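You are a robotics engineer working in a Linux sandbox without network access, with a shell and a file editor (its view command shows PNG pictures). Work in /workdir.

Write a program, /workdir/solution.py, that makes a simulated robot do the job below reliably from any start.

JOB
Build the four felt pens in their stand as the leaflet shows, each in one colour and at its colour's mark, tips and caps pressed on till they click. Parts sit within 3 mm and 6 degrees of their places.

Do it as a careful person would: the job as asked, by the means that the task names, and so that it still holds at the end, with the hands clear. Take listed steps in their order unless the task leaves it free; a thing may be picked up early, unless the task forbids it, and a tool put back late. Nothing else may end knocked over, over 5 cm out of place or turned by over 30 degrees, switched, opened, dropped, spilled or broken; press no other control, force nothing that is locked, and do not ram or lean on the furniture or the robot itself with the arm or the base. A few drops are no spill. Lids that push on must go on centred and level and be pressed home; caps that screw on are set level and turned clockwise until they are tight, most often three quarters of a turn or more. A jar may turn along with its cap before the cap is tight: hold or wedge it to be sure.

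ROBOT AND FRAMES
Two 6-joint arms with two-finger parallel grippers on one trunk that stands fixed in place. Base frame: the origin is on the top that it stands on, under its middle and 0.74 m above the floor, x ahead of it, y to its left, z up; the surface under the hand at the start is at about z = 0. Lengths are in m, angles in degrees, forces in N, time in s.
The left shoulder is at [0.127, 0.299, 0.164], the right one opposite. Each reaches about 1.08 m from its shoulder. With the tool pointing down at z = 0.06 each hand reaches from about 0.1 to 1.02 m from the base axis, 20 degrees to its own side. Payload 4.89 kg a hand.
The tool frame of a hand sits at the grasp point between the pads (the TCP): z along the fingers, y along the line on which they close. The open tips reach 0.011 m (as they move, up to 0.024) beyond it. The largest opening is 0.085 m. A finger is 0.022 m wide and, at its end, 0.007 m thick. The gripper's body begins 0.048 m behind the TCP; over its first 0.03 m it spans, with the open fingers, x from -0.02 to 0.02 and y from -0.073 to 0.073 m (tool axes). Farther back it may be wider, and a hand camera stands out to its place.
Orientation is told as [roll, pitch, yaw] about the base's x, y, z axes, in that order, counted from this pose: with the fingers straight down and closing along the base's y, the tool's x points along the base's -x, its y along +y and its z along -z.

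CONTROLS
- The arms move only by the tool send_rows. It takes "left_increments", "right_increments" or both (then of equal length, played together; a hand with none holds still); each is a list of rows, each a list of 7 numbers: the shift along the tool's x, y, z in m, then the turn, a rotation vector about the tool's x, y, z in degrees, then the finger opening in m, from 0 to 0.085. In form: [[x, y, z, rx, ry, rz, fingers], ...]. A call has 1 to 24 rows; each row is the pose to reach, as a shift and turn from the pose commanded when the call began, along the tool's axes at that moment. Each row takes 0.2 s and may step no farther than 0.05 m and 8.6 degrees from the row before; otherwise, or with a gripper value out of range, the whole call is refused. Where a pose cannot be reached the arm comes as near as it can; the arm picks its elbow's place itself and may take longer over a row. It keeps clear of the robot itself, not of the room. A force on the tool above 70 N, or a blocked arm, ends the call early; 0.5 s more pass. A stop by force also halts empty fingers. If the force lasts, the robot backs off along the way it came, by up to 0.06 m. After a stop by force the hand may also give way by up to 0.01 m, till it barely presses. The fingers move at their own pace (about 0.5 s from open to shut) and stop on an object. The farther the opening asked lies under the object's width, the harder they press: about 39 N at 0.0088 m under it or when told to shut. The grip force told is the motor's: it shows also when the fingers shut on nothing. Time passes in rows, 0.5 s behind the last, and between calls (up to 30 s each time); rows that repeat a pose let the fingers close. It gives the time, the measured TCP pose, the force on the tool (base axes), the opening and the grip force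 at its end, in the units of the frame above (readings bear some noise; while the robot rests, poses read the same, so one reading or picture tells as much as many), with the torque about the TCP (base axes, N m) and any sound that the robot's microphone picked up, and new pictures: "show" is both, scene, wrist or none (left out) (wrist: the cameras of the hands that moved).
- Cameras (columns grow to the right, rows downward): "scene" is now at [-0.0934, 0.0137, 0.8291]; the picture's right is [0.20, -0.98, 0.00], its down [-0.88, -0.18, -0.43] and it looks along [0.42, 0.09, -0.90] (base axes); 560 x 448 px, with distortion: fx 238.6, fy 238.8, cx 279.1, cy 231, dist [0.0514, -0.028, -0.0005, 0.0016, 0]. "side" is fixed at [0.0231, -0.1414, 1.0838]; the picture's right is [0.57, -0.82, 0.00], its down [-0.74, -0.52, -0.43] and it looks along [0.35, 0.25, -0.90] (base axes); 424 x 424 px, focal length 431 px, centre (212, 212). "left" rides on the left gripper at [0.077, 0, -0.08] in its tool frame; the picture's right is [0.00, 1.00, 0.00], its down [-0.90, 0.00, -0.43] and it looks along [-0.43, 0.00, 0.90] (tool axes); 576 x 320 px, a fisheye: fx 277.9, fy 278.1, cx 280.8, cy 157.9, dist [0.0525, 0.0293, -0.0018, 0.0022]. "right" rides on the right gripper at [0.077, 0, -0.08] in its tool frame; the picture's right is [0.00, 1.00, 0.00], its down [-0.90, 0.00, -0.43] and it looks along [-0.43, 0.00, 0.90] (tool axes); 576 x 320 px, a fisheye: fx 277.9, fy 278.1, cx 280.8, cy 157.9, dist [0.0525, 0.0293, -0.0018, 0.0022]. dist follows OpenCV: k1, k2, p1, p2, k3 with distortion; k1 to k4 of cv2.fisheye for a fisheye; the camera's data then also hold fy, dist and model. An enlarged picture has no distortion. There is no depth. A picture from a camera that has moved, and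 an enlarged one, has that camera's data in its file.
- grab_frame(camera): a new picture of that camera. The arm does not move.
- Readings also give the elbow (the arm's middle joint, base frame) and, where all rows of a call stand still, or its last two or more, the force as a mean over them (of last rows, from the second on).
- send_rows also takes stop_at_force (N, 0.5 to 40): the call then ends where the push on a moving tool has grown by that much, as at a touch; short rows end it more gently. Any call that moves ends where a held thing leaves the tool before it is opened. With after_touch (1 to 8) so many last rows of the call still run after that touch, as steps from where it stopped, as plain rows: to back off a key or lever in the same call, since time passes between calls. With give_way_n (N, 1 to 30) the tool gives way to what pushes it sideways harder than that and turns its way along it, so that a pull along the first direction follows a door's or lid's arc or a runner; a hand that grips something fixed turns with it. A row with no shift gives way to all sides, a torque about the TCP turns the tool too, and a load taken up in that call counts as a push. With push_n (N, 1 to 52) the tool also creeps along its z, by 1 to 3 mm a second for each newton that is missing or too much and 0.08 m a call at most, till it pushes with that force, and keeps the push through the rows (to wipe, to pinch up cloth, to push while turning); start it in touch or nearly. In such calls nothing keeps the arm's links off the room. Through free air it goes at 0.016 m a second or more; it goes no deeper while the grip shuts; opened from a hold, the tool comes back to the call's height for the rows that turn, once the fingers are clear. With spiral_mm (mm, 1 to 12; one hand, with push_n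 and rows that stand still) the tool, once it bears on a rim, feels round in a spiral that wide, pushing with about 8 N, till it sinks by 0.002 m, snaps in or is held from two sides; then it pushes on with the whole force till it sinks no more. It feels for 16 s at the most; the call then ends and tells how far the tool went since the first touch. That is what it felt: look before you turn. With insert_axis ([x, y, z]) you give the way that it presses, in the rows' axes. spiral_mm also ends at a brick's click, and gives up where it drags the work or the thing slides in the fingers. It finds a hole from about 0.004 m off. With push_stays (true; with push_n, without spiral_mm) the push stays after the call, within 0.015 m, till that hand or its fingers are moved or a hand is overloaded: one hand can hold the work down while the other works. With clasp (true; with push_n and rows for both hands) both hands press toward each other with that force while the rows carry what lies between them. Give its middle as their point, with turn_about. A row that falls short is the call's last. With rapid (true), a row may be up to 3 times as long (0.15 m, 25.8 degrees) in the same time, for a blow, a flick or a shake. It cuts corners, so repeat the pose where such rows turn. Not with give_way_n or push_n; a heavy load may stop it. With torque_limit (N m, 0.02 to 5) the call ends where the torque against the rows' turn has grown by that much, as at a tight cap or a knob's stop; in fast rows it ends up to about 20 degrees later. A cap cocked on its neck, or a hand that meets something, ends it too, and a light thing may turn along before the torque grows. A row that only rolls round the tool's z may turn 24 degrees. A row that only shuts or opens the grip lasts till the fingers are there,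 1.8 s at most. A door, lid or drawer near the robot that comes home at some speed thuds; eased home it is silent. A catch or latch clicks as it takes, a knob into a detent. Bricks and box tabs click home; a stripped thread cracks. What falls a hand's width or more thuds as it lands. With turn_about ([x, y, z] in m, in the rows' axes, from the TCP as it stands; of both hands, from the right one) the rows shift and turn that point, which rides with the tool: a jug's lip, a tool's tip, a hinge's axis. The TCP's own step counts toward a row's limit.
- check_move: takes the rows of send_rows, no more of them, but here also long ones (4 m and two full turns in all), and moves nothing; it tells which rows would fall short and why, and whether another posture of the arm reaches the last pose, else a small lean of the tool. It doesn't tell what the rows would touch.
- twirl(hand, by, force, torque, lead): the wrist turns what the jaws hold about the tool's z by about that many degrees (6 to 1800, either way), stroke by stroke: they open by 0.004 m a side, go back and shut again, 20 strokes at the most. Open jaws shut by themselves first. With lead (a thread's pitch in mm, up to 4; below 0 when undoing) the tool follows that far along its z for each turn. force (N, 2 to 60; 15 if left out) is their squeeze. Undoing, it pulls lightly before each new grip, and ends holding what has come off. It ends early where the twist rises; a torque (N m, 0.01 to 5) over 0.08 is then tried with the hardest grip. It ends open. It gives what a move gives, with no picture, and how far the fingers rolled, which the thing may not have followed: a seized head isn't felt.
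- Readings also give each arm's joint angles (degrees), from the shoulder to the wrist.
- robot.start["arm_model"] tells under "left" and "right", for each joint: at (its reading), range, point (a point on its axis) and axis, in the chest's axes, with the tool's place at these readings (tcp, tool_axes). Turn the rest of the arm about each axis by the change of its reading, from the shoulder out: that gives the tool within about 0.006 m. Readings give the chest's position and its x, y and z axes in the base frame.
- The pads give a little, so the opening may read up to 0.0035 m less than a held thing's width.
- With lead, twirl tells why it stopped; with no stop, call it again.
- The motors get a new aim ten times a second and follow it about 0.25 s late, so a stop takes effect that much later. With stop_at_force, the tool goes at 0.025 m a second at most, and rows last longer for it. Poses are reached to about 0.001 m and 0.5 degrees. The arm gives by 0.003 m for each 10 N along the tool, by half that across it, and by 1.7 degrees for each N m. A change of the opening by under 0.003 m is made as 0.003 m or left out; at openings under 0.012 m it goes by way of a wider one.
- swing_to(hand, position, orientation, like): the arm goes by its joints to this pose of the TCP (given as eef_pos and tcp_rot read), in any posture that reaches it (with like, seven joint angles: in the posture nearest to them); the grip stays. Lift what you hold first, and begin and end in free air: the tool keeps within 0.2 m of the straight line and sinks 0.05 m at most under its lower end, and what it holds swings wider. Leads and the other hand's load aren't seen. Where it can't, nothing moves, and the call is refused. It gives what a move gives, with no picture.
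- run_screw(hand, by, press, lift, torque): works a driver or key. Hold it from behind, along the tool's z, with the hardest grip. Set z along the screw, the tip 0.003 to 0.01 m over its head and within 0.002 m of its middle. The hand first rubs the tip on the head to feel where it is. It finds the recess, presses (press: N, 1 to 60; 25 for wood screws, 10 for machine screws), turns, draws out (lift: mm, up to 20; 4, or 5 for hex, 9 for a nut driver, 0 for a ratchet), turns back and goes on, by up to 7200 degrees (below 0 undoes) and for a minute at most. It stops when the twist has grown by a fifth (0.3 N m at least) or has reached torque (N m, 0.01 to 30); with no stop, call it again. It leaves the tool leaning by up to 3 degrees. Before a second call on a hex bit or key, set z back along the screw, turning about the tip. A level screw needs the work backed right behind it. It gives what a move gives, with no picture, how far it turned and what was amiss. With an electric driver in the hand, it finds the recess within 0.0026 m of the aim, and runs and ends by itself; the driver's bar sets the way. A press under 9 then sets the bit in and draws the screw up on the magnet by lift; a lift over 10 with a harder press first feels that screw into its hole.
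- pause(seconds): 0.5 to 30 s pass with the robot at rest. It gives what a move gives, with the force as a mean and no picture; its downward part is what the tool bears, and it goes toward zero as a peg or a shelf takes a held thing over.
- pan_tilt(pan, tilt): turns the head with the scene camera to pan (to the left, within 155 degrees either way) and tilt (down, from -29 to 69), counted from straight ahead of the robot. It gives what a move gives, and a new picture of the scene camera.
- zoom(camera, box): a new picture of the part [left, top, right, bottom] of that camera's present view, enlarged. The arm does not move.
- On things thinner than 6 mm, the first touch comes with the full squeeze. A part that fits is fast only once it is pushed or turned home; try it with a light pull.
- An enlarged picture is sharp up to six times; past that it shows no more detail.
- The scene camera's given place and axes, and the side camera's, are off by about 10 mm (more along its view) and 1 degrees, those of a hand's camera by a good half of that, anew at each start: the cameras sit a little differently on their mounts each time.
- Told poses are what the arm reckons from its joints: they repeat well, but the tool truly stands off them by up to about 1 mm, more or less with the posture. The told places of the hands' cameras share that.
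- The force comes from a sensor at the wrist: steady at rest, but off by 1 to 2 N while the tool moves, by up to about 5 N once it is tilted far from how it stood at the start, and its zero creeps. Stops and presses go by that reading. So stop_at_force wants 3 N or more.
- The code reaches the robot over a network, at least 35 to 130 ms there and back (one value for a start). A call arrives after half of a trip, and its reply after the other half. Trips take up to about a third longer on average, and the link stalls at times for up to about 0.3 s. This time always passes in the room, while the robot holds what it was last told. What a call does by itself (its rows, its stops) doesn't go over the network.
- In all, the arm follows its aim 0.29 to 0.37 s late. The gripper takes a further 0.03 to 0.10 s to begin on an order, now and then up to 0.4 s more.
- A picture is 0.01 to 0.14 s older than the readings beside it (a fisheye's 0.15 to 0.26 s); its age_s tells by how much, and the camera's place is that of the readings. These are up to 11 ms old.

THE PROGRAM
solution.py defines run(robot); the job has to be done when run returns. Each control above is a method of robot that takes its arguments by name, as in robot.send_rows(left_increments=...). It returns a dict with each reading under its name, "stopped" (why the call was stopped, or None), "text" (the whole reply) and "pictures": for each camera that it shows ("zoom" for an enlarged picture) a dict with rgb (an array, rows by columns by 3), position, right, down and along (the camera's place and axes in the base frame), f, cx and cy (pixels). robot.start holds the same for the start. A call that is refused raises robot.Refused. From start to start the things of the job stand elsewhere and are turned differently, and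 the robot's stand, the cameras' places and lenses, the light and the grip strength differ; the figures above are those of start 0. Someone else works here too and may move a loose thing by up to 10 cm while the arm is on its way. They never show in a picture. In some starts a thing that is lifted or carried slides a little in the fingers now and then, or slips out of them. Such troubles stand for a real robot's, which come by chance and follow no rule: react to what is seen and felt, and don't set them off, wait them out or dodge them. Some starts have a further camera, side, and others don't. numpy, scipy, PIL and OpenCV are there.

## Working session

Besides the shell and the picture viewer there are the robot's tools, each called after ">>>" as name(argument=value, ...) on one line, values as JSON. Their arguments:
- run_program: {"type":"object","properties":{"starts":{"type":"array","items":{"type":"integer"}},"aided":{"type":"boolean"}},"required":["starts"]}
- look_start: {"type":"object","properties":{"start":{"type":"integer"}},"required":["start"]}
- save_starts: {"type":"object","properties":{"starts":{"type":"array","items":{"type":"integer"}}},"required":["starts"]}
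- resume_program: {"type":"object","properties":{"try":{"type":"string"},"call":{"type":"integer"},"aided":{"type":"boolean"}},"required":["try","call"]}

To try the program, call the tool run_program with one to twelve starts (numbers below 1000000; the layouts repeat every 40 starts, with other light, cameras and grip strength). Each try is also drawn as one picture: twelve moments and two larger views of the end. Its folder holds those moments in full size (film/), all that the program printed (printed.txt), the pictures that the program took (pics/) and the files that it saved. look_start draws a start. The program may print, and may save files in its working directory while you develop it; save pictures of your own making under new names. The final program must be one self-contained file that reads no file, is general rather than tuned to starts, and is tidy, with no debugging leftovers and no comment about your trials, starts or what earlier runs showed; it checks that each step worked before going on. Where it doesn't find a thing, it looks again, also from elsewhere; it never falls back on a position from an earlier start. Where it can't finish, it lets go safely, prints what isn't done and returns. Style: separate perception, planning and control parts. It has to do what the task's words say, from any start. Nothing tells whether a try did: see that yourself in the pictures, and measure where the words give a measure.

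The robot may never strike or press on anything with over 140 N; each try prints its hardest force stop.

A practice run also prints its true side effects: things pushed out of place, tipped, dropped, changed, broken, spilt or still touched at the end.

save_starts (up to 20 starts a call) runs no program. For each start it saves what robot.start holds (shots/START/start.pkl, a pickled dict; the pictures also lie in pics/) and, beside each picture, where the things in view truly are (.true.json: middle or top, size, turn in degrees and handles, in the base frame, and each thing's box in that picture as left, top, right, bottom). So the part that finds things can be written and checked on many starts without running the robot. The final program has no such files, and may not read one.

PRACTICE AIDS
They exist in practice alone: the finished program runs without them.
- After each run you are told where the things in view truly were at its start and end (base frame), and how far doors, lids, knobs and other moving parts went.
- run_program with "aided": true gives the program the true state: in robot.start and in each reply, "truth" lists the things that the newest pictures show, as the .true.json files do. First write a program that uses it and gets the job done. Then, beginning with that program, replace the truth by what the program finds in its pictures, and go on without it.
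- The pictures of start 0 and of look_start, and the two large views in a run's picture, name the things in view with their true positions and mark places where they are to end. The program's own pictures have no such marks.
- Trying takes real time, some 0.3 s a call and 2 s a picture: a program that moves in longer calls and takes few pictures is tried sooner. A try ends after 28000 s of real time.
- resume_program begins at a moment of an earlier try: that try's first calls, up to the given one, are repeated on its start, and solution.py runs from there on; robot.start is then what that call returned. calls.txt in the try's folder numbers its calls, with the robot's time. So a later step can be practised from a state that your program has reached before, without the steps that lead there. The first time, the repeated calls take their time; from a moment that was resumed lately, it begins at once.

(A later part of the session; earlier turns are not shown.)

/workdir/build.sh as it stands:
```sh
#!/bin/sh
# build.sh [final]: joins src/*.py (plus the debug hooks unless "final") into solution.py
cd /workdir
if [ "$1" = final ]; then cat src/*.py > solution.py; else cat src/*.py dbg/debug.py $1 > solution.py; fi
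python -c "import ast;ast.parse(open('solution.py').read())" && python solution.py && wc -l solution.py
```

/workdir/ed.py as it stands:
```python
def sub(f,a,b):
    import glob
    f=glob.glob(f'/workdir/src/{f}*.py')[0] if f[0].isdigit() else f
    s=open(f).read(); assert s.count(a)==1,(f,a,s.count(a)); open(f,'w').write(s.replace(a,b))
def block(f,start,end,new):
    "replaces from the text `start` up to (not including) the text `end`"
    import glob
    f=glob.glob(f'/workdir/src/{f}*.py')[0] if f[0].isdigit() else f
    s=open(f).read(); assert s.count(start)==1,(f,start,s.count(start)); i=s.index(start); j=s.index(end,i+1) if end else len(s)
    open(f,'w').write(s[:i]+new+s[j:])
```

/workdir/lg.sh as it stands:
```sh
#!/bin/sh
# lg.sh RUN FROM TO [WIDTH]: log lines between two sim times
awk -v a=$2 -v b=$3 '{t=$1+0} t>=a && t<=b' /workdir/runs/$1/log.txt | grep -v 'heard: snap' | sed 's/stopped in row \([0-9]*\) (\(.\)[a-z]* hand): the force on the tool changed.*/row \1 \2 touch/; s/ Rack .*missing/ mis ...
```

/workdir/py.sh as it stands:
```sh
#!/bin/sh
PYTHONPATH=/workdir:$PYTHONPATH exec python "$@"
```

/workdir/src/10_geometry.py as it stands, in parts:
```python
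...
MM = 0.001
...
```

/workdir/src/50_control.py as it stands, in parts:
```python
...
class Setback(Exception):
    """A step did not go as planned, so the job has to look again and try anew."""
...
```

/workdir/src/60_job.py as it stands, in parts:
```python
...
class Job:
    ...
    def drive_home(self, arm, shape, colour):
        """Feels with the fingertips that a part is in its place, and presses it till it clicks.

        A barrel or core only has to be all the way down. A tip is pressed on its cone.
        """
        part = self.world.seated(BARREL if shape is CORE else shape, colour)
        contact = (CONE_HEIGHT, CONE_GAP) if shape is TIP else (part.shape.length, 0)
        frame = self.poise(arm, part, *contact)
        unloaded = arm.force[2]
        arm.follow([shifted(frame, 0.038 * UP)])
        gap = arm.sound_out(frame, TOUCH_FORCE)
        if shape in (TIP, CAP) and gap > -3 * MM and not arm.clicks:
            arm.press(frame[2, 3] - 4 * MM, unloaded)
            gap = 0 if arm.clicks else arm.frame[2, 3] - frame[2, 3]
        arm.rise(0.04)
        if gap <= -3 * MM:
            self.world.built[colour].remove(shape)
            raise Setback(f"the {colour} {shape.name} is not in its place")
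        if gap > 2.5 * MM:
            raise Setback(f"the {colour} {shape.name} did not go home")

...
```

```bash
cd /workdir && python - <<'E'
from ed import *
sub('60','if gap > 2.5 * MM:\n            raise Setback(f"the {colour} {shape.name} did not','if gap > 3.5 * MM:\n            raise Setback(f"the {colour} {shape.name} did not')
E
./build.sh && OMP_NUM_THREADS=1 ./py.sh exp/mock.py 24 26
```

```text
2241 solution.py
24 7s R R L R R R R RelayR
25 9s R R R RlayL R R RlayR L
```

>>> run_program(starts=[0,1,3,4,5,6,7,10,11,12,14,16])

```text
start 0: the program ran to its end; ended at 1432 s after 867 calls; force stops 0; side effects: none; picture: runs/021_start0/film.png
truly, at the start (base frame, m): pen stand middle [0.282, 0.122, 0.015], turned -77.0 degrees; felt pen barrel middle [0.343, 0.342, 0.048], turned -88.0 degrees; ink core middle [0.277, 0.395, 0.039], turned -88.0 degrees; felt pen barrel middle [0.338, 0.454, 0.048], turned -88.0 degrees; ink core middle [0.282, 0.283, 0.039], turned -88.0 degrees; felt pen barrel middle [0.346, 0.286, 0.048], turned -88.0 degrees; ink core middle [0.274, 0.451, 0.039], turned -88.0 degrees; felt pen barrel middle [0.341, 0.398, 0.048], turned -88.0 degrees; ink core middle [0.279, 0.339, 0.039], turned -88.0 degrees; felt pen tip middle [0.226, -0.283, 0.007], turned -79.0 degrees; felt pen cap middle [0.376, -0.11, 0.025], turned 20.0 degrees; felt pen tip middle [0.197, -0.196, 0.007], turned 169.0 degrees; felt pen cap middle [0.338, -0.048, 0.025], turned -97.0 degrees; felt pen tip middle [0.201, -0.162, 0.007], turned 19.0 degrees; felt pen cap middle [0.315, -0.219, 0.025], turned -108.0 degrees; felt pen tip middle [0.182, -0.064, 0.007], turned 115.0 degrees
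truly, at the end (base frame, m): pen stand middle [0.282, 0.122, 0.015], turned -77.0 degrees; felt pen barrel middle [0.273, 0.2, 0.048], turned -62.0 degrees; ink core middle [0.273, 0.2, 0.047], turned 165.0 degrees; felt pen barrel middle [0.284, 0.15, 0.048], turned -27.0 degrees; ink core middle [0.284, 0.149, 0.047], turned -9.0 degrees; felt pen barrel middle [0.296, 0.099, 0.048], turned -62.0 degrees; ink core middle [0.295, 0.099, 0.047], turned 115.0 degrees; felt pen barrel middle [0.307, 0.048, 0.048], turned -47.0 degrees; ink core middle [0.307, 0.047, 0.047], turned -90.0 degrees; felt pen tip middle [0.273, 0.2, 0.103], turned -33.0 degrees; felt pen cap middle [0.273, 0.199, 0.105], turned -78.0 degrees; felt pen tip middle [0.284, 0.15, 0.103], turned 30.0 degrees; felt pen cap middle [0.285, 0.149, 0.105], turned -78.0 degrees; felt pen tip middle [0.295, 0.099, 0.103], turned -168.0 degrees; felt pen cap middle [0.296, 0.098, 0.105], turned -78.0 degrees; felt pen tip middle [0.307, 0.048, 0.103], turned -135.0 degrees
1432s c867 z102 All four pens are built. (0 setbacks, cpu 72)

start 1: the program ran to its end; ended at 1348 s after 866 calls; force stops 0; side effects: none; picture: runs/021_start1/film.png
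truly, at the start (base frame, m): pen stand middle [0.296, -0.016, 0.015], turned 143.0 degrees; felt pen barrel middle [0.333, 0.233, 0.048], turned -102.0 degrees; ink core middle [0.282, 0.302, 0.039], turned -102.0 degrees; felt pen barrel middle [0.356, 0.343, 0.048], turned -102.0 degrees; ink core middle [0.258, 0.192, 0.039], turned -102.0 degrees; felt pen barrel middle [0.321, 0.179, 0.048], turned -102.0 degrees; ink core middle [0.294, 0.356, 0.039], turned -102.0 degrees; felt pen barrel middle [0.344, 0.288, 0.048], turned -102.0 degrees; ink core middle [0.27, 0.247, 0.039], turned -102.0 degrees; felt pen tip middle [0.208, -0.327, 0.007], turned 123.0 degrees; felt pen cap middle [0.345, -0.207, 0.025], turned 69.0 degrees; felt pen tip middle [0.283, -0.283, 0.027], turned -90.0 degrees; felt pen cap middle [0.335, -0.15, 0.025], turned -76.0 degrees; felt pen tip middle [0.187, -0.231, 0.007], turned 65.0 degrees; felt pen cap middle [0.368, -0.26, 0.025], turned 163.0 degrees; felt pen tip middle [0.283, -0.171, 0.027], turned -90.0 degrees
truly, at the end (base frame, m): pen stand middle [0.296, -0.016, 0.015], turned 143.0 degrees; felt pen barrel middle [0.354, -0.069, 0.048], turned -57.0 degrees; ink core middle [0.353, -0.069, 0.047], turned -43.0 degrees; felt pen barrel middle [0.311, -0.038, 0.048], turned -57.0 degrees; ink core middle [0.311, -0.038, 0.047], turned -61.0 degrees; felt pen barrel middle [0.27, -0.007, 0.048], turned -43.0 degrees; ink core middle [0.27, -0.007, 0.047], turned -59.0 degrees; felt pen barrel middle [0.228, 0.024, 0.048], turned -55.0 degrees; ink core middle [0.228, 0.025, 0.047], turned -78.0 degrees; felt pen tip middle [0.354, -0.069, 0.103], turned 45.0 degrees; felt pen cap middle [0.353, -0.068, 0.105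], turned 143.0 degrees; felt pen tip middle [0.311, -0.038, 0.103], turned 44.0 degrees; felt pen cap middle [0.31, -0.037, 0.105], turned 143.0 degrees; felt pen tip middle [0.27, -0.007, 0.103], turned -120.0 degrees; felt pen cap middle [0.269, -0.006, 0.105], turned 144.0 degrees; felt pen tip middle [0.228, 0.024, 0.104], turned 63.0 degrees
1348s c866 z99 All four pens are built. (0 setbacks, cpu 77)

start 3: the program ran to its end; ended at 1606 s after 954 calls; force stops 0; side effects: none; picture: runs/021_start3/film.png
truly, at the start (base frame, m): pen stand middle [0.301, 0.094, 0.015], turned -15.0 degrees; felt pen barrel middle [0.345, 0.298, 0.048], turned -80.0 degrees; ink core middle [0.272, 0.342, 0.039], turned -80.0 degrees; felt pen barrel middle [0.326, 0.408, 0.048], turned -80.0 degrees; ink core middle [0.292, 0.232, 0.039], turned -80.0 degrees; felt pen barrel middle [0.355, 0.243, 0.048], turned -80.0 degrees; ink core middle [0.263, 0.397, 0.039], turned -80.0 degrees; felt pen barrel middle [0.336, 0.353, 0.048], turned -80.0 degrees; ink core middle [0.282, 0.287, 0.039], turned -80.0 degrees; felt pen tip middle [0.217, -0.313, 0.007], turned -77.0 degrees; felt pen cap middle [0.348, -0.177, 0.041], turned 0.0 degrees; felt pen tip middle [0.23, -0.227, 0.007], turned 63.0 degrees; felt pen cap middle [0.376, -0.118, 0.025], turned -136.0 degrees; felt pen tip middle [0.236, -0.164, 0.007], turned 58.0 degrees; felt pen cap middle [0.392, -0.267, 0.009], turned 176.0 degrees; felt pen tip middle [0.218, -0.115, 0.007], turned 18.0 degrees
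truly, at the end (base frame, m): pen stand middle [0.301, 0.094, 0.015], turned -15.0 degrees; felt pen barrel middle [0.228, 0.121, 0.048], turned -22.0 degrees; ink core middle [0.228, 0.121, 0.047], turned -148.0 degrees; felt pen barrel middle [0.278, 0.108, 0.048], turned -21.0 degrees; ink core middle [0.278, 0.108, 0.047], turned -46.0 degrees; felt pen barrel middle [0.329, 0.095, 0.048], turned -24.0 degrees; ink core middle [0.329, 0.095, 0.047], turned 138.0 degrees; felt pen barrel middle [0.379, 0.082, 0.048], turned -21.0 degrees; ink core middle [0.379, 0.082, 0.047], turned -12.0 degrees; felt pen tip middle [0.228, 0.121, 0.103], turned -165.0 degrees; felt pen cap middle [0.229, 0.121, 0.105], turned -15.0 degrees; felt pen tip middle [0.278, 0.108, 0.103], turned -152.0 degrees; felt pen cap middle [0.28, 0.108, 0.105], turned -14.0 degrees; felt pen tip middle [0.329, 0.095, 0.103], turned 115.0 degrees; felt pen cap middle [0.33, 0.095, 0.105], turned -14.0 degrees; felt pen tip middle [0.379, 0.082, 0.103], turned -104.0 degrees
919s c534 z66 the black tip is not where it was. | 1606s c954 z115 All four pens are built. (1 setbacks, cpu 90)

start 4: the program ran to its end; ended at 1524 s after 930 calls; force stops 1, the hardest at 70 N; side effects: none; picture: runs/021_start4/film.png
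truly, at the start (base frame, m): pen stand middle [0.213, 0.003, 0.015], turned 18.0 degrees; felt pen barrel middle [0.28, 0.301, 0.048], turned -100.0 degrees; ink core middle [0.227, 0.367, 0.039], turned -100.0 degrees; felt pen barrel middle [0.3, 0.411, 0.048], turned -100.0 degrees; ink core middle [0.207, 0.257, 0.039], turned -100.0 degrees; felt pen barrel middle [0.27, 0.246, 0.048], turned -100.0 degrees; ink core middle [0.237, 0.422, 0.039], turned -100.0 degrees; felt pen barrel middle [0.29, 0.356, 0.048], turned -100.0 degrees; ink core middle [0.217, 0.312, 0.039], turned -100.0 degrees; felt pen tip middle [0.233, -0.289, 0.027], turned -90.0 degrees; felt pen cap middle [0.319, -0.178, 0.025], turned 134.0 degrees; felt pen tip middle [0.233, -0.233, 0.027], turned -90.0 degrees; felt pen cap middle [0.36, -0.087, 0.008], turned 94.0 degrees; felt pen tip middle [0.233, -0.177, 0.027], turned -90.0 degrees; felt pen cap middle [0.377, -0.262, 0.008], turned -10.0 degrees; felt pen tip middle [0.186, -0.149, 0.007], turned -105.0 degrees
truly, at the end (base frame, m): pen stand middle [0.213, 0.003, 0.015], turned 18.0 degrees; felt pen barrel middle [0.136, -0.014, 0.048], turned -9.0 degrees; ink core middle [0.136, -0.014, 0.047], turned 33.0 degrees; felt pen barrel middle [0.185, 0.003, 0.048], turned -69.0 degrees; ink core middle [0.185, 0.003, 0.047], turned 125.0 degrees; felt pen barrel middle [0.235, 0.018, 0.048], turned -10.0 degrees; ink core middle [0.236, 0.019, 0.047], turned 44.0 degrees; felt pen barrel middle [0.285, 0.034, 0.048], turned -118.0 degrees; ink core middle [0.285, 0.035, 0.047], turned 100.0 degrees; felt pen tip middle [0.136, -0.014, 0.103], turned -30.0 degrees; felt pen cap middle [0.138, -0.013, 0.105], turned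 17.0 degrees; felt pen tip middle [0.185, 0.003, 0.104], turned 45.0 degrees; felt pen cap middle [0.187, 0.003, 0.105], turned 18.0 degrees; felt pen cap middle [0.237, 0.019, 0.105], turned 18.0 degrees; felt pen tip middle [0.285, 0.034, 0.103], turned 162.0 degrees; felt pen cap middle [0.286, 0.035, 0.105], turned 19.0 degrees
610s c373 z51 there is no room to take the red tip. | 661s c412 z59 there is no room to take the red tip. | 1524s c930 z114 All four pens are built. (2 setbacks, cpu 117)

start 5: the program ran to its end; ended at 1827 s after 1049 calls; force stops 2, the hardest at 70 N; side effects: none; picture: runs/021_start5/film.png
truly, at the start (base frame, m): pen stand middle [0.293, 0.042, 0.015], turned 15.0 degrees; felt pen barrel middle [0.34, 0.293, 0.048], turned -86.0 degrees; ink core middle [0.273, 0.345, 0.039], turned -86.0 degrees; felt pen barrel middle [0.333, 0.405, 0.048], turned -86.0 degrees; ink core middle [0.28, 0.233, 0.039], turned -86.0 degrees; felt pen barrel middle [0.344, 0.237, 0.048], turned -86.0 degrees; ink core middle [0.269, 0.401, 0.039], turned -86.0 degrees; felt pen barrel middle [0.337, 0.349, 0.048], turned -86.0 degrees; ink core middle [0.277, 0.289, 0.039], turned -86.0 degrees; felt pen tip middle [0.234, -0.286, 0.007], turned -122.0 degrees; felt pen cap middle [0.31, -0.187, 0.025], turned -103.0 degrees; felt pen tip middle [0.229, -0.249, 0.007], turned -51.0 degrees; felt pen cap middle [0.421, -0.111, 0.008], turned 63.0 degrees; felt pen tip middle [0.239, -0.181, 0.007], turned -105.0 degrees; felt pen cap middle [0.319, -0.251, 0.025], turned 99.0 degrees; felt pen tip middle [0.283, -0.121, 0.027], turned -90.0 degrees
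truly, at the end (base frame, m): pen stand middle [0.293, 0.042, 0.015], turned 15.0 degrees; felt pen barrel middle [0.216, 0.029, 0.048], turned 3.0 degrees; ink core middle [0.216, 0.029, 0.047], turned 156.0 degrees; felt pen barrel middle [0.266, 0.043, 0.048], turned -38.0 degrees; ink core middle [0.266, 0.042, 0.047], turned -32.0 degrees; felt pen barrel middle [0.316, 0.056, 0.048], turned 5.0 degrees; ink core middle [0.316, 0.057, 0.047], turned 93.0 degrees; felt pen barrel middle [0.367, 0.07, 0.048], turned -35.0 degrees; ink core middle [0.367, 0.07, 0.047], turned 4.0 degrees; felt pen tip middle [0.216, 0.029, 0.103], turned -120.0 degrees; felt pen cap middle [0.217, 0.029, 0.105], turned 16.0 degrees; felt pen tip middle [0.266, 0.042, 0.103], turned -31.0 degrees; felt pen cap middle [0.267, 0.043, 0.105], turned 16.0 degrees; felt pen tip middle [0.316, 0.056, 0.103], turned 45.0 degrees; felt pen cap middle [0.317, 0.057, 0.105], turned 15.0 degrees; felt pen tip middle [0.367, 0.07, 0.103], turned -60.0 degrees
1458s c838 z98 the hand was stopped on its way. | 1827s c1049 z124 All four pens are built. (1 setbacks, cpu 91)

start 6: the program ran to its end; ended at 93 s after 63 calls; force stops 0; side effects: none; picture: runs/021_start6/film.png
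truly, at the start (base frame, m): pen stand middle [0.315, 0.134, 0.015], turned -124.0 degrees; felt pen barrel middle [0.348, 0.358, 0.048], turned -85.0 degrees; ink core middle [0.279, 0.409, 0.039], turned -85.0 degrees; felt pen barrel middle [0.339, 0.47, 0.048], turned -85.0 degrees; ink core middle [0.288, 0.297, 0.039], turned -85.0 degrees; felt pen barrel middle [0.352, 0.302, 0.048], turned -85.0 degrees; ink core middle [0.275, 0.464, 0.039], turned -85.0 degrees; felt pen barrel middle [0.343, 0.414, 0.048], turned -85.0 degrees; ink core middle [0.284, 0.353, 0.039], turned -85.0 degrees; felt pen tip middle [0.236, -0.279, 0.007], turned -96.0 degrees; felt pen cap middle [0.313, -0.122, 0.025], turned -90.0 degrees; felt pen tip middle [0.189, -0.189, 0.007], turned 64.0 degrees; felt pen cap middle [0.367, -0.064, 0.025], turned -180.0 degrees; felt pen tip middle [0.228, -0.093, 0.007], turned 41.0 degrees; felt pen cap middle [0.348, -0.183, 0.041], turned 0.0 degrees; felt pen tip middle [0.283, -0.071, 0.027], turned -90.0 degrees
truly, at the end (base frame, m): pen stand middle [0.315, 0.134, 0.015], turned -124.0 degrees; felt pen barrel middle [0.348, 0.358, 0.048], turned -85.0 degrees; ink core middle [0.279, 0.409, 0.039], turned -85.0 degrees; felt pen barrel middle [0.339, 0.47, 0.048], turned -85.0 degrees; ink core middle [0.288, 0.297, 0.039], turned -85.0 degrees; felt pen barrel middle [0.352, 0.302, 0.048], turned -85.0 degrees; ink core middle [0.275, 0.464, 0.039], turned -85.0 degrees; felt pen barrel middle [0.343, 0.414, 0.048], turned -85.0 degrees; ink core middle [0.284, 0.353, 0.039], turned -85.0 degrees; felt pen tip middle [0.236, -0.279, 0.007], turned -96.0 degrees; felt pen cap middle [0.313, -0.122, 0.025], turned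 -90.0 degrees; felt pen tip middle [0.189, -0.189, 0.007], turned 64.0 degrees; felt pen cap middle [0.367, -0.064, 0.025], turned -180.0 degrees; felt pen tip middle [0.228, -0.093, 0.007], turned 41.0 degrees; felt pen cap middle [0.348, -0.183, 0.041], turned 0.0 degrees; felt pen tip middle [0.283, -0.071, 0.027], turned -90.0 degrees
75s c52 z10 the right hand's camera could not be calibrated. | 81s c55 z10 the right arm cannot get out of the way. | 84s c57 z10 the right arm cannot get out of the way. | 87s c59 z10 the right arm cannot get out of the way. | 90s c61 z10 the right arm cannot get out of the way. | 93s c63 z10 Not fitted: red barrel, green barrel, blue barrel, black barrel, red ink core, green ink core, blue ink core, black ink core, red tip, green tip, blue tip, black tip, red cap, green cap, blue cap, black cap. (5 setbacks, cpu 10)

start 7: the program ran to its end; ended at 2780 s after 1743 calls; force stops 0; side effects: none; picture: runs/021_start7/film.png
truly, at the start (base frame, m): pen stand middle [0.318, 0.006, 0.015], turned -59.0 degrees; felt pen barrel middle [0.334, 0.263, 0.048], turned -88.0 degrees; ink core middle [0.268, 0.316, 0.039], turned -88.0 degrees; felt pen barrel middle [0.33, 0.375, 0.048], turned -88.0 degrees; ink core middle [0.272, 0.205, 0.039], turned -88.0 degrees; felt pen barrel middle [0.336, 0.207, 0.048], turned -88.0 degrees; ink core middle [0.266, 0.372, 0.039], turned -88.0 degrees; felt pen barrel middle [0.332, 0.319, 0.048], turned -88.0 degrees; ink core middle [0.27, 0.261, 0.039], turned -88.0 degrees; felt pen tip middle [0.212, -0.346, 0.007], turned 159.0 degrees; felt pen cap middle [0.428, -0.256, 0.008], turned 11.0 degrees; felt pen tip middle [0.218, -0.274, 0.007], turned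 78.0 degrees; felt pen cap middle [0.348, -0.171, 0.041], turned 0.0 degrees; felt pen tip middle [0.24, -0.226, 0.007], turned 73.0 degrees; felt pen cap middle [0.348, -0.283, 0.041], turned 0.0 degrees; felt pen tip middle [0.207, -0.201, 0.007], turned -70.0 degrees
truly, at the end (base frame, m): pen stand middle [0.318, 0.006, 0.015], turned -58.0 degrees; felt pen barrel middle [0.284, 0.076, 0.048], turned -48.0 degrees; ink core middle [0.284, 0.076, 0.047], turned -70.0 degrees; felt pen barrel middle [0.44, 0.47, 0.044], turned 31.0 degrees; ink core middle [0.441, 0.47, 0.043], turned 75.0 degrees; felt pen barrel middle [0.338, -0.012, 0.048], turned -44.0 degrees; ink core middle [0.338, -0.012, 0.047], turned 119.0 degrees; felt pen barrel middle [0.365, -0.056, 0.048], turned -44.0 degrees; ink core middle [0.365, -0.056, 0.047], turned -33.0 degrees; felt pen tip middle [0.284, 0.076, 0.103], turned -105.0 degrees; felt pen cap middle [0.285, 0.075, 0.105], turned -59.0 degrees; felt pen tip middle [0.441, 0.47, 0.099], turned -75.0 degrees; felt pen cap middle [0.397, 0.074, 0.009], turned 61.0 degrees; felt pen tip middle [0.338, -0.012, 0.103], turned 75.0 degrees; felt pen cap middle [0.339, -0.013, 0.105], turned -58.0 degrees; felt pen tip middle [0.365, -0.056, 0.103], turned -135.0 degrees
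310s c188 z32 the blue barrel is not where it was. | 816s c514 z71 the hand was stopped on its way up. | 904s c563 z80 the red tip is not in its place. | 1555s c966 z131 the stand has moved. | 1622s c1011 z140 the stand has moved. | 2780s c1743 z258 Not fitted: red cap. (15 setbacks, cpu 252)

start 10: the program ran to its end; ended at 2568 s after 1435 calls; force stops 0; side effects: none; picture: runs/021_start10/film.png
truly, at the start (base frame, m): pen stand middle [0.297, -0.02, 0.015], turned -138.0 degrees; felt pen barrel middle [0.326, 0.238, 0.048], turned -94.0 degrees; ink core middle [0.267, 0.298, 0.039], turned -94.0 degrees; felt pen barrel middle [0.335, 0.349, 0.048], turned -94.0 degrees; ink core middle [0.258, 0.187, 0.039], turned -94.0 degrees; felt pen barrel middle [0.322, 0.182, 0.048], turned -94.0 degrees; ink core middle [0.271, 0.354, 0.039], turned -94.0 degrees; felt pen barrel middle [0.331, 0.294, 0.048], turned -94.0 degrees; ink core middle [0.263, 0.243, 0.039], turned -94.0 degrees; felt pen tip middle [0.321, -0.382, 0.007], turned 170.0 degrees; felt pen cap middle [0.354, -0.204, 0.024], turned 57.0 degrees; felt pen tip middle [0.231, -0.296, 0.007], turned 113.0 degrees; felt pen cap middle [0.431, -0.117, 0.008], turned -26.0 degrees; felt pen tip middle [0.283, -0.227, 0.027], turned -90.0 degrees; felt pen cap middle [0.387, -0.306, 0.022], turned 99.0 degrees; felt pen tip middle [0.237, -0.157, 0.007], turned -56.0 degrees
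truly, at the end (base frame, m): pen stand middle [0.297, -0.02, 0.015], turned -138.0 degrees; felt pen barrel middle [0.36, 0.026, 0.048], turned 12.0 degrees; ink core middle [0.361, 0.026, 0.047], turned -52.0 degrees; felt pen barrel middle [0.321, -0.009, 0.048], turned -46.0 degrees; ink core middle [0.322, -0.009, 0.047], turned -32.0 degrees; felt pen barrel middle [0.282, -0.043, 0.048], turned -123.0 degrees; ink core middle [0.282, -0.043, 0.047], turned 125.0 degrees; felt pen barrel middle [0.244, -0.079, 0.048], turned -64.0 degrees; ink core middle [0.243, -0.079, 0.047], turned -108.0 degrees; felt pen tip middle [0.36, 0.026, 0.103], turned 14.0 degrees; felt pen cap middle [0.359, 0.025, 0.105], turned -138.0 degrees; felt pen tip middle [0.321, -0.009, 0.103], turned 153.0 degrees; felt pen cap middle [0.32, -0.01, 0.105], turned -138.0 degrees; felt pen tip middle [0.282, -0.044, 0.103], turned 45.0 degrees; felt pen cap middle [0.281, -0.044, 0.105], turned -138.0 degrees; felt pen tip middle [0.237, -0.157, 0.007], turned -56.0 degrees
897s c521 z68 the stand has moved. | 997s c573 z78 the stand has moved. | 1097s c625 z88 the stand has moved. | 1196s c676 z98 the stand has moved. | 1342s c762 z110 the stand has moved. | 2568s c1435 z219 Not fitted: blue tip, blue cap. (12 setbacks, cpu 293)

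start 11: the program ran to its end; ended at 1723 s after 984 calls; force stops 1, the hardest at 70 N; side effects: none; picture: runs/021_start11/film.png
truly, at the start (base frame, m): pen stand middle [0.276, -0.018, 0.015], turned -6.0 degrees; felt pen barrel middle [0.341, 0.238, 0.048], turned -98.0 degrees; ink core middle [0.285, 0.302, 0.039], turned -98.0 degrees; felt pen barrel middle [0.356, 0.349, 0.048], turned -98.0 degrees; ink core middle [0.27, 0.192, 0.039], turned -98.0 degrees; felt pen barrel middle [0.333, 0.183, 0.048], turned -98.0 degrees; ink core middle [0.293, 0.358, 0.039], turned -98.0 degrees; felt pen barrel middle [0.349, 0.294, 0.048], turned -98.0 degrees; ink core middle [0.278, 0.247, 0.039], turned -98.0 degrees; felt pen tip middle [0.237, -0.336, 0.007], turned 72.0 degrees; felt pen cap middle [0.328, -0.258, 0.025], turned -107.0 degrees; felt pen tip middle [0.283, -0.283, 0.027], turned -90.0 degrees; felt pen cap middle [0.373, -0.13, 0.02], turned -173.0 degrees; felt pen tip middle [0.219, -0.248, 0.007], turned -34.0 degrees; felt pen cap middle [0.368, -0.318, 0.025], turned -14.0 degrees; felt pen tip middle [0.214, -0.193, 0.007], turned -66.0 degrees
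truly, at the end (base frame, m): pen stand middle [0.276, -0.019, 0.015], turned -6.0 degrees; felt pen barrel middle [0.2, -0.003, 0.048], turned -43.0 degrees; ink core middle [0.2, -0.003, 0.047], turned -75.0 degrees; felt pen barrel middle [0.251, -0.008, 0.048], turned -52.0 degrees; ink core middle [0.251, -0.008, 0.047], turned -66.0 degrees; felt pen barrel middle [0.303, -0.013, 0.048], turned -37.0 degrees; ink core middle [0.303, -0.013, 0.047], turned -43.0 degrees; felt pen barrel middle [0.355, -0.019, 0.048], turned -45.0 degrees; ink core middle [0.354, -0.019, 0.047], turned -66.0 degrees; felt pen tip middle [0.2, -0.003, 0.103], turned 90.0 degrees; felt pen cap middle [0.201, -0.003, 0.105], turned -6.0 degrees; felt pen cap middle [0.252, -0.008, 0.105], turned -6.0 degrees; felt pen tip middle [0.303, -0.013, 0.103], turned -85.0 degrees; felt pen cap middle [0.304, -0.013, 0.105], turned -6.0 degrees; felt pen tip middle [0.355, -0.019, 0.103], turned 105.0 degrees; felt pen cap middle [0.356, -0.019, 0.105], turned -5.0 degrees
942s c543 z68 the black tip is not where it was. | 1723s c984 z120 All four pens are built. (1 setbacks, cpu 93)

start 12: the program ran to its end; ended at 977 s after 582 calls; force stops 0; side effects: none; picture: runs/021_start12/film.png
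truly, at the start (base frame, m): pen stand middle [0.242, 0.091, 0.015], turned -154.0 degrees; felt pen barrel middle [0.28, 0.293, 0.048], turned -98.0 degrees; felt pen barrel middle [0.295, 0.404, 0.048], turned -98.0 degrees; ink core middle [0.21, 0.246, 0.039], turned -98.0 degrees; felt pen barrel middle [0.273, 0.238, 0.048], turned -98.0 degrees; ink core middle [0.232, 0.412, 0.039], turned -98.0 degrees; felt pen barrel middle [0.288, 0.349, 0.048], turned -98.0 degrees; felt pen tip middle [0.255, -0.332, 0.007], turned -162.0 degrees; felt pen cap middle [0.384, -0.15, 0.008], turned 19.0 degrees; felt pen tip middle [0.158, -0.198, 0.007], turned 153.0 degrees; felt pen cap middle [0.273, -0.097, 0.025], turned -152.0 degrees; felt pen tip middle [0.233, -0.177, 0.027], turned -90.0 degrees; felt pen cap middle [0.298, -0.233, 0.041], turned 0.0 degrees; felt pen tip middle [0.233, -0.121, 0.027], turned -90.0 degrees; felt pen cap middle [0.298, -0.289, 0.041], turned 0.0 degrees; pen leaflet middle [0.548, 0.014, 0.133], turned -83.0 degrees
truly, at the end (base frame, m): pen stand middle [0.242, 0.091, 0.015], turned -154.0 degrees; felt pen barrel middle [0.316, 0.118, 0.048], turned -3.0 degrees; felt pen barrel middle [0.269, 0.095, 0.048], turned -4.0 degrees; felt pen barrel middle [0.223, 0.072, 0.048], turned -7.0 degrees; ink core middle [0.222, 0.072, 0.047], turned 69.0 degrees; felt pen barrel middle [0.176, 0.05, 0.048], turned -128.0 degrees; felt pen tip middle [0.24, -0.399, 0.007], turned 180.0 degrees; felt pen cap middle [0.384, -0.15, 0.008], turned 19.0 degrees; felt pen tip middle [0.269, 0.095, 0.103], turned -74.0 degrees; felt pen cap middle [0.273, -0.097, 0.025], turned -152.0 degrees; felt pen tip middle [0.233, -0.177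, 0.027], turned -90.0 degrees; felt pen cap middle [0.298, -0.233, 0.041], turned 0.0 degrees; felt pen tip middle [0.233, -0.121, 0.027], turned -90.0 degrees; felt pen cap middle [0.298, -0.289, 0.041], turned 0.0 degrees; tip block middle [0.265, -0.205, 0.014], turned -90.0 degrees
869s c487 z62 the left arm cannot get out of the way. | 874s c490 z62 the left arm cannot get out of the way. | 878s c493 z62 the left arm cannot get out of the way. | 883s c496 z62 the left arm cannot get out of the way. | 885s c498 z62 the left arm cannot get out of the way. | 977s c582 z62 Not fitted: green tip, blue tip, black tip, red cap, green cap, blue cap, black cap. (46 setbacks, cpu 59)

start 14: the program ran to its end; ended at 2710 s after 1587 calls; force stops 0; side effects: none; picture: runs/021_start14/film.png
truly, at the start (base frame, m): pen stand middle [0.331, 0.088, 0.015], turned 57.0 degrees; felt pen barrel middle [0.335, 0.32, 0.048], turned -85.0 degrees; ink core middle [0.266, 0.37, 0.039], turned -85.0 degrees; felt pen barrel middle [0.325, 0.431, 0.048], turned -85.0 degrees; ink core middle [0.277, 0.258, 0.039], turned -85.0 degrees; felt pen barrel middle [0.341, 0.264, 0.048], turned -85.0 degrees; ink core middle [0.261, 0.425, 0.039], turned -85.0 degrees; felt pen barrel middle [0.33, 0.376, 0.048], turned -85.0 degrees; ink core middle [0.272, 0.314, 0.039], turned -85.0 degrees; felt pen tip middle [0.232, -0.271, 0.007], turned -119.0 degrees; felt pen cap middle [0.327, -0.188, 0.025], turned 171.0 degrees; felt pen tip middle [0.242, -0.205, 0.007], turned 73.0 degrees; felt pen cap middle [0.392, -0.138, 0.018], turned 89.0 degrees; felt pen tip middle [0.283, -0.177, 0.027], turned -90.0 degrees; felt pen cap middle [0.355, -0.25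, 0.025], turned 89.0 degrees; felt pen tip middle [0.238, -0.125, 0.007], turned -61.0 degrees
truly, at the end (base frame, m): pen stand middle [0.331, 0.088, 0.015], turned 57.0 degrees; felt pen barrel middle [0.282, 0.027, 0.048], turned -100.0 degrees; ink core middle [0.282, 0.027, 0.047], turned 120.0 degrees; felt pen barrel middle [0.31, 0.071, 0.048], turned -26.0 degrees; ink core middle [0.31, 0.071, 0.047], turned -36.0 degrees; felt pen barrel middle [0.339, 0.114, 0.048], turned 63.0 degrees; ink core middle [0.339, 0.114, 0.047], turned 166.0 degrees; felt pen barrel middle [0.443, 0.224, 0.008], turned -175.0 degrees; ink core middle [0.443, 0.225, 0.008], turned 4.0 degrees; felt pen tip middle [0.282, 0.027, 0.103], turned -120.0 degrees; felt pen cap middle [0.283, 0.028, 0.105], turned 57.0 degrees; felt pen tip middle [0.31, 0.071, 0.103], turned 53.0 degrees; felt pen cap middle [0.311, 0.072, 0.105], turned 57.0 degrees; felt pen tip middle [0.339, 0.114, 0.103], turned 0.0 degrees; felt pen cap middle [0.34, 0.115, 0.105], turned 56.0 degrees; felt pen tip middle [0.44, 0.279, 0.008], turned -129.0 degrees
1047s c634 z76 the hand was stopped on its way up. | 1139s c683 z85 the blue tip is not in its place. | 1189s c721 z93 there is no room to take the black tip. | 1479s c887 z122 the blue tip is not in its place. | 1661s c989 z139 the blue tip is not where it was. | 2710s c1587 z239 Not fitted: blue tip, blue cap. (10 setbacks, cpu 369)

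start 16: the program ran to its end; ended at 2173 s after 1305 calls; force stops 0; side effects: none; picture: runs/021_start16/film.png
truly, at the start (base frame, m): pen stand middle [0.272, 0.049, 0.015], turned 40.0 degrees; felt pen barrel middle [0.328, 0.252, 0.048], turned -94.0 degrees; ink core middle [0.269, 0.313, 0.039], turned -94.0 degrees; felt pen barrel middle [0.337, 0.364, 0.048], turned -94.0 degrees; ink core middle [0.26, 0.201, 0.039], turned -94.0 degrees; felt pen barrel middle [0.324, 0.196, 0.048], turned -94.0 degrees; ink core middle [0.273, 0.369, 0.039], turned -94.0 degrees; felt pen barrel middle [0.333, 0.308, 0.048], turned -94.0 degrees; ink core middle [0.265, 0.257, 0.039], turned -94.0 degrees; felt pen tip middle [0.268, -0.379, 0.007], turned -69.0 degrees; felt pen cap middle [0.325, -0.238, 0.025], turned -25.0 degrees; felt pen tip middle [0.283, -0.283, 0.027], turned -90.0 degrees; felt pen cap middle [0.348, -0.171, 0.041], turned 0.0 degrees; felt pen tip middle [0.283, -0.227, 0.027], turned -90.0 degrees; felt pen cap middle [0.397, -0.267, 0.018], turned 98.0 degrees; felt pen tip middle [0.206, -0.173, 0.007], turned -123.0 degrees
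truly, at the end (base frame, m): pen stand middle [0.272, 0.049, 0.015], turned 40.0 degrees; felt pen barrel middle [0.207, 0.004, 0.048], turned -124.0 degrees; ink core middle [0.208, 0.004, 0.047], turned -91.0 degrees; felt pen barrel middle [0.247, 0.038, 0.048], turned -47.0 degrees; ink core middle [0.247, 0.038, 0.047], turned -32.0 degrees; felt pen barrel middle [0.287, 0.071, 0.048], turned 12.0 degrees; ink core middle [0.288, 0.072, 0.047], turned 131.0 degrees; felt pen barrel middle [0.327, 0.105, 0.048], turned -40.0 degrees; ink core middle [0.326, 0.105, 0.047], turned -38.0 degrees; felt pen tip middle [0.268, -0.379, 0.007], turned -69.0 degrees; felt pen cap middle [0.325, -0.238, 0.025], turned -25.0 degrees; felt pen tip middle [0.247, 0.038, 0.103], turned 46.0 degrees; felt pen cap middle [0.248, 0.039, 0.105], turned 40.0 degrees; felt pen tip middle [0.287, 0.071, 0.103], turned 44.0 degrees; felt pen cap middle [0.288, 0.072, 0.105], turned 39.0 degrees; felt pen tip middle [0.327, 0.105, 0.103], turned 52.0 degrees
612s c377 z51 there is no room to take the green tip. | 697s c425 z61 there is no room to take the green tip. | 782s c473 z71 there is no room to take the green tip. | 862s c521 z81 there is no room to take the green tip. | 1082s c646 z97 there is no room to take the green tip. | 2172s c1305 z207 Not fitted: green tip, green cap. (12 setbacks, cpu 275)
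```

```bash
cd /workdir && grep -c LEANT runs/021*/log.txt | tr '\n' ' '; echo; echo S6; ./lg.sh 021_start6 0 82 200; echo S12; ./lg.sh 021_start12 780 875 200; for s in 4 5 11; do echo S$s; grep -n -B3 -A2 "stop:.*\(70\|above\|over\)" runs/021_start$s/log.txt | grep -v "changed" | cut -c1-330; done
```

```text
runs/021_start0/log.txt:0 runs/021_start1/log.txt:0 runs/021_start10/log.txt:0 runs/021_start11/log.txt:0 runs/021_start12/log.txt:0 runs/021_start14/log.txt:0 runs/021_start16/log.txt:0 runs/021_start3/log.txt:0 runs/021_start4/log.txt:0 runs/021_start5/log.txt:0 runs/021_start6/log.txt:0 runs/021_start7/log.txt:0 
S6
75s c52 z10 calib 3 None [0.0 0.0 0.0] [0.00 0.00 0.00]
75s c52 z10 ## Looking again, since the right hand's camera could not be calibrated.
75s c52 z10   last fits {'Stand': 0.99, 'Board': 0.81} False
81s c55 z10 ## Looking again, since the right arm cannot get out of the way.
81s c55 z10   last fits {'Stand': 0.99, 'Board': 0.81} False
S12
780s c450 z59   stop: row 6 l touch
781s c451 z59   gap [-0.4] F [0.4 0.2 0.7] stand 0.75 [0.4 0.5 0.1]
787s c454 z59 roll True green tip
816s c467 z61   seen blu-cap:0.98 gre-tip:0.90
816s c467 z61 inspect green tip [259.5 -348.1 6.2] yaw -162 pitch 0.2 moved [-0.1 0.4 -0.0]
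816s c467 z61 pick False right green tip w [84.8] None
816s c467 z61 pick False left green tip w [0.0] None
816s c467 z61 pick False right green tip w [84.8] None
844s c476 z62   confirm left green tip [0.7 0.3 0.0] 0.95 tilt 0 open [17.3]
851s c480 z62 pick True left green tip w [13.1] [-15.5 0.2 18.6][1.00 -0.01 -0.00]
869s c487 z62 laid [239.9 -404.0 75.3]
869s c487 z62 ## Looking again, since the left arm cannot get out of the way.
869s c487 z62   last fits {'Stand': 0.75, 'Board': 0.98, 'Part': 0.95} green tip [260.2 -347.9 6.4] yaw -162 pitch -0.7 0.95
874s c490 z62 ## Looking again, since the left arm cannot get out of the way.
874s c490 z62   last fits {'Stand': 0.75, 'Board': 0.98, 'Part': 0.95} green tip [260.2 -347.9 6.4] yaw -162 pitch -0.7 0.95
S4
162-1080s c637 z82   seen red-cap:0.97
163-1080s c637 z82 inspect red cap [360.4 -87.4 9.7] yaw 4 pitch 1.2 moved [-0.3 -0.4 -0.3]
164-1088s c642 z83   confirm right red cap [0.0 0.5 0.0] 0.97 tilt 34 open [35.9]
165:1093s c645 z83   stop: stopped in row 1 (right hand): the force on the tool passed its limit at 70 N (the readings are from after the
166-1096s c647 z83 pick True right red cap w [18.5] [21.8 0.5 38.9][-0.82 0.00 -0.58]
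167-1105s c652 z84   held 0.96 foot [1.7 -0.7 -0.1] tilt [-0.2 -0.3 0.3]
S5
178-1216s c691 z81   seen red-cap:0.92
179-1216s c691 z81 inspect red cap [421.4 -111.6 9.7] yaw -27 pitch 1.3 moved [0.0 0.0 0.2]
180-1226s c696 z82   confirm right red cap [-0.6 0.4 -0.0] 0.97 tilt 44 open [33.6]
181:1231s c699 z82   stop: stopped in row 1 (right hand): the force on the tool passed its limit at 70 N (the readings are from after the
182-1234s c701 z82 pick True right red cap w [18.5] [15.7 0.2 40.7][-0.71 0.00 -0.71]
183-1244s c706 z83   held 0.94 foot [0.4 0.6 -0.9] tilt [-0.2 0.9 0.2]
--
220-1535s c887 z108   seen blu-cap:0.74
221-1535s c887 z108 inspect blue cap [384.3 181.6 10.0] yaw -91 pitch 3.3 moved [-0.4 0.1 0.1]
222-1549s c893 z109   confirm left blue cap [0.4 0.4 0.0] 0.90 tilt 22 open [30.3]
223:1555s c896 z109   stop: stopped in row 1 (left hand): the force on the tool passed its limit at 70 N (the readings are from after the 
224-1558s c898 z109 pick True left blue cap w [18.7] [15.9 0.1 28.7][-0.91 0.00 -0.42]
225-1566s c903 z110   held 0.77 foot [0.2 -0.3 -0.6] tilt [-0.0 1.0 0.1]
S11
196-1396s c805 z101 pick False right blue cap w [85.1] None
197-1408s c808 z101 pick False left blue cap w [0.0] None
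198-1424s c814 z102   confirm right blue cap [-0.5 -0.4 0.0] 0.96 tilt 20 open [35.9]
199:1430s c817 z102   stop: stopped in row 1 (right hand): the force on the tool passed its limit at 70 N (the readings are from after the
200-1432s c819 z102 pick True right blue cap w [18.5] [-22.2 -0.4 12.8][0.94 0.00 0.34]
201-1448s c825 z102 laid [424.0 -452.4 78.9]
```

```bash
cd /workdir && cat exp/rec.py; python exp/rec.py 021_start4 642 647 700; python exp/rec.py 021_start11 814 819 420
```

```text
import pickle,sys
st,rec=pickle.load(open(f'/workdir/runs/{sys.argv[1]}/rec.pkl','rb'))
a,b=int(sys.argv[2]),int(sys.argv[3])
for i,(n,kw,r) in enumerate(rec,1):
    if a<=i<=b:
        print(i,n,{k:(len(v),[round(x,4) for x in v[-1]]) if 'increments' in k else v for k,v in kw.items()})
        print('    ',(r if isinstance(r,str) else r['text'].replace('\n',' | '))[:int(sys.argv[4]) if len(sys.argv)>4 else 900])
642 zoom {'camera': 'right', 'box': [214, 148, 344, 278]}
     4.13 times; it has an f, cx and cy of its own
643 send_rows {'right_increments': (4, [-0.0073, -0.0001, 0.0117, 0.1239, -0.1937, -0.0358, 0.0359]), 'stop_at_force': 4}
     t: 1089.7 | left_eef_pos: [0.4395, 0.4723, 0.2983] | left_tcp_rot: [-0.3, 0.0, 28.1] | left_force: [0.3, -1.2, 0.4] | left_torque: [0.14, 0.02, 0.0] | left_grip_width: 0.0231 | left_grasp_force: 0.1 | left_joint angles: [-28.5, -18.2, 0.0, 112.2, 94.0, 89.7, -0.4] | left_elbow: [-0.053, 0.3509, 0.5679] | right_eef_pos: [0.3753, -0.0868, 0.0537] | right_tcp_rot: [0.1, 34.0, 4.4] | right_force: [-0.3, 0.3, 0.5] | right_torque: [0.11, -0.05, -0.02] | right_grip_width: 0.0356 | right_grasp_force: 0.1 | right_joint angles: [23.7, 22.5, 0.0, 106.9, 96.9, 79.3, 16.2] | right_elbow: [0.2061, -0.3479, 0.5572] | right joints allow a turn about the tool's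 z of: [150.0, -190.0] | chest position: [-0.0, 
644 send_rows {'right_increments': (10, [-0.0141, -0.0, 0.0211, 0.0, 0.0, 0.0, 0.0359]), 'stop_at_force': 4}
     t: 1092.4 | left_eef_pos: [0.4395, 0.4723, 0.2983] | left_tcp_rot: [-0.3, 0.0, 28.1] | left_force: [0.0, -1.1, 0.4] | left_torque: [0.12, -0.01, 0.0] | left_grip_width: 0.0231 | left_grasp_force: 0.0 | left_joint angles: [-28.5, -18.2, 0.0, 112.2, 94.0, 89.7, -0.4] | left_elbow: [-0.053, 0.3509, 0.5679] | right_eef_pos: [0.3755, -0.0862, 0.0285] | right_tcp_rot: [0.1, 34.0, 4.4] | right_force: [-0.6, 0.0, 0.6] | right_torque: [0.13, -0.12, -0.04] | right_grip_width: 0.0356 | right_grasp_force: 0.1 | right_joint angles: [23.7, 24.9, 0.0, 108.0, 100.4, 79.3, 16.2] | right_elbow: [0.2211, -0.342, 0.5501] | right joints allow a turn about the tool's z of: [150.0, -190.0] | chest position: [-0.0,
645 send_rows {'right_increments': (2, [0.0, 0.0, 0.0, 0.0, 0.0, 0.0, 0.0])}
     t: 1093.2 | left_eef_pos: [0.4395, 0.4723, 0.2983] | left_tcp_rot: [-0.3, 0.0, 28.1] | left_force: [0.1, -1.0, 0.3] | left_mean force: [0.19, -1.06, 0.35] | left_torque: [0.1, 0.0, 0.0] | left_grip_width: 0.0231 | left_grasp_force: 0.0 | left_joint angles: [-28.5, -18.2, 0.0, 112.2, 94.0, 89.7, -0.4] | left_elbow: [-0.053, 0.3509, 0.5679] | right_eef_pos: [0.3751, -0.0863, 0.0291] | right_tcp_rot: [0.1, 34.0, 4.4] | right_force: [-0.2, 0.4, 0.1] | right_mean force: [0.22, -0.53, 5.24] | right_torque: [0.09, 0.01, -0.02] | right_grip_width: 0.0185 | right_grasp_force: 30.7 | right_joint angles: [23.7, 24.8, 0.0, 108.0, 100.4, 79.3, 16.2] | right_elbow: [0.22, -0.342, 0.5497] | right joints al
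646 pause {'seconds': 0.5}
     t: 1094.2 | left_eef_pos: [0.4395, 0.4723, 0.2983] | left_tcp_rot: [-0.3, 0.0, 28.1] | left_force: [0.2, -0.8, 0.6] | left_mean force: [0.15, -1.03, 0.41] | left_torque: [0.08, 0.03, 0.0] | left_grip_width: 0.0231 | left_grasp_force: 0.0 | left_joint angles: [-28.5, -18.2, 0.0, 112.2, 94.0, 89.7, -0.4] | left_elbow: [-0.053, 0.3509, 0.5679] | right_eef_pos: [0.3752, -0.0864, 0.0292] | right_tcp_rot: [0.1, 34.0, 4.4] | right_force: [0.0, 0.3, 0.1] | right_mean force: [-0.11, 0.35, 0.21] | right_torque: [0.11, 0.03, -0.03] | right_grip_width: 0.0185 | right_grasp_force: 30.8 | right_joint angles: [23.7, 24.8, 0.0, 108.0, 100.4, 79.3, 16.2] | right_elbow: [0.22, -0.342, 0.5497] | chest position
647 send_rows {'right_increments': (6, [0.0216, 0.0001, -0.032, 0.0, 0.0, 0.0, 0.0])}
     t: 1096.1 | left_eef_pos: [0.4395, 0.4723, 0.2983] | left_tcp_rot: [-0.3, 0.0, 28.1] | left_force: [0.5, -1.1, 0.5] | left_torque: [0.13, 0.06, -0.01] | left_grip_width: 0.0231 | left_grasp_force: 0.1 | left_joint angles: [-28.5, -18.1, 0.0, 112.2, 94.0, 89.7, -0.4] | left_elbow: [-0.053, 0.3509, 0.5679] | right_eef_pos: [0.3755, -0.0865, 0.0673] | right_tcp_rot: [0.1, 34.0, 4.4] | right_force: [-0.6, 0.4, -0.6] | right_torque: [0.1, -0.01, -0.04] | right_grip_width: 0.0185 | right_grasp_force: 30.7 | right_joint angles: [23.7, 21.3, 0.0, 106.1, 95.0, 79.3, 16.2] | right_elbow: [0.1991, -0.352, 0.5599] | right joints allow a turn about the tool's z of: [160.0, -190.0] | chest position: [-0.0
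814 zoom {'camera': 'right', 'box': [216, 131, 345, 261]}
     4.23 times; it has an f, cx and cy of its own
815 send_rows {'right_increments': (3, [-0.0043, -0.001, 0.012, 0.2443, -0.0608, -0.3886, 0.0359]), 'stop_at_force': 4}
     t: 1425.8 | left_eef_pos: [0.442, 0.4697, 0.3002] | left_tcp_rot: [-0.1, 0.1, 27.8] | left_force: [0.1, -0.1, -0.1] | left_torque: [0.05, 0.0, -0.02] | left_grip_width: 0.0 | left_grasp_force: 24.7 | left_joint angles: [-27.8, -17.8, 0.0, 111.6, 93.8, 89.9, 0.0] | left_elbow: [-0.052, 0.3529, 0.5691] | right_eef_pos: [0.3296, -0.4534, 0.0541] | right_tcp_rot: [0.1, 20.4, -16.2] | right_force: [1.0, -0.1, 0.2] | right
816 send_rows {'right_increments': (10, [-0.0088, -0.0, 0.0237, 0.0, -0.0, 0.0, 0.0359]), 'stop_at_force': 4}
     t: 1428.5 | left_eef_pos: [0.442, 0.4697, 0.3002] | left_tcp_rot: [-0.1, 0.1, 27.8] | left_force: [0.5, -0.1, -0.4] | left_torque: [0.05, 0.07, -0.01] | left_grip_width: 0.0 | left_grasp_force: 24.5 | left_joint angles: [-27.8, -17.8, 0.0, 111.6, 93.8, 89.9, 0.0] | left_elbow: [-0.052, 0.3529, 0.5691] | right_eef_pos: [0.3296, -0.4534, 0.0285] | right_tcp_rot: [0.1, 20.4, -16.2] | right_force: [0.6, -0.2, 0.1] | righ
817 send_rows {'right_increments': (2, [0.0, 0.0, 0.0, 0.0, 0.0, 0.0, 0.0])}
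     t: 1429.5 | left_eef_pos: [0.442, 0.4697, 0.3002] | left_tcp_rot: [-0.1, 0.1, 27.8] | left_force: [0.4, 0.3, -0.2] | left_mean force: [0.41, -0.11, -0.35] | left_torque: [-0.02, 0.05, -0.02] | left_grip_width: 0.0 | left_grasp_force: 24.1 | left_joint angles: [-27.8, -17.8, 0.0, 111.6, 93.8, 89.9, 0.0] | left_elbow: [-0.052, 0.3529, 0.5691] | right_eef_pos: [0.3297, -0.4535, 0.029] | right_tcp_rot: [0.1, 20.4, -16.2]
818 pause {'seconds': 0.5}
     t: 1430.6 | left_eef_pos: [0.442, 0.4697, 0.3002] | left_tcp_rot: [-0.1, 0.1, 27.8] | left_force: [0.4, 0.3, -0.4] | left_mean force: [0.37, 0.05, -0.41] | left_torque: [-0.02, 0.05, -0.03] | left_grip_width: 0.0 | left_grasp_force: 24.4 | left_joint angles: [-27.8, -17.8, 0.0, 111.6, 93.8, 89.9, 0.0] | left_elbow: [-0.052, 0.3529, 0.5691] | right_eef_pos: [0.3297, -0.4535, 0.0289] | right_tcp_rot: [0.1, 20.4, -16.2]
819 send_rows {'right_increments': (6, [0.0134, 0.0001, -0.036, 0.0, 0.0, 0.0, 0.0])}
     t: 1432.5 | left_eef_pos: [0.442, 0.4697, 0.3002] | left_tcp_rot: [-0.1, 0.1, 27.8] | left_force: [0.3, 0.2, -0.3] | left_torque: [-0.01, 0.04, -0.02] | left_grip_width: 0.0 | left_grasp_force: 24.4 | left_joint angles: [-27.8, -17.8, 0.0, 111.6, 93.8, 89.9, 0.0] | left_elbow: [-0.052, 0.3529, 0.5691] | right_eef_pos: [0.3297, -0.4534, 0.0669] | right_tcp_rot: [0.1, 20.4, -16.2] | right_force: [0.3, -0.3, -0.8] | rig
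```

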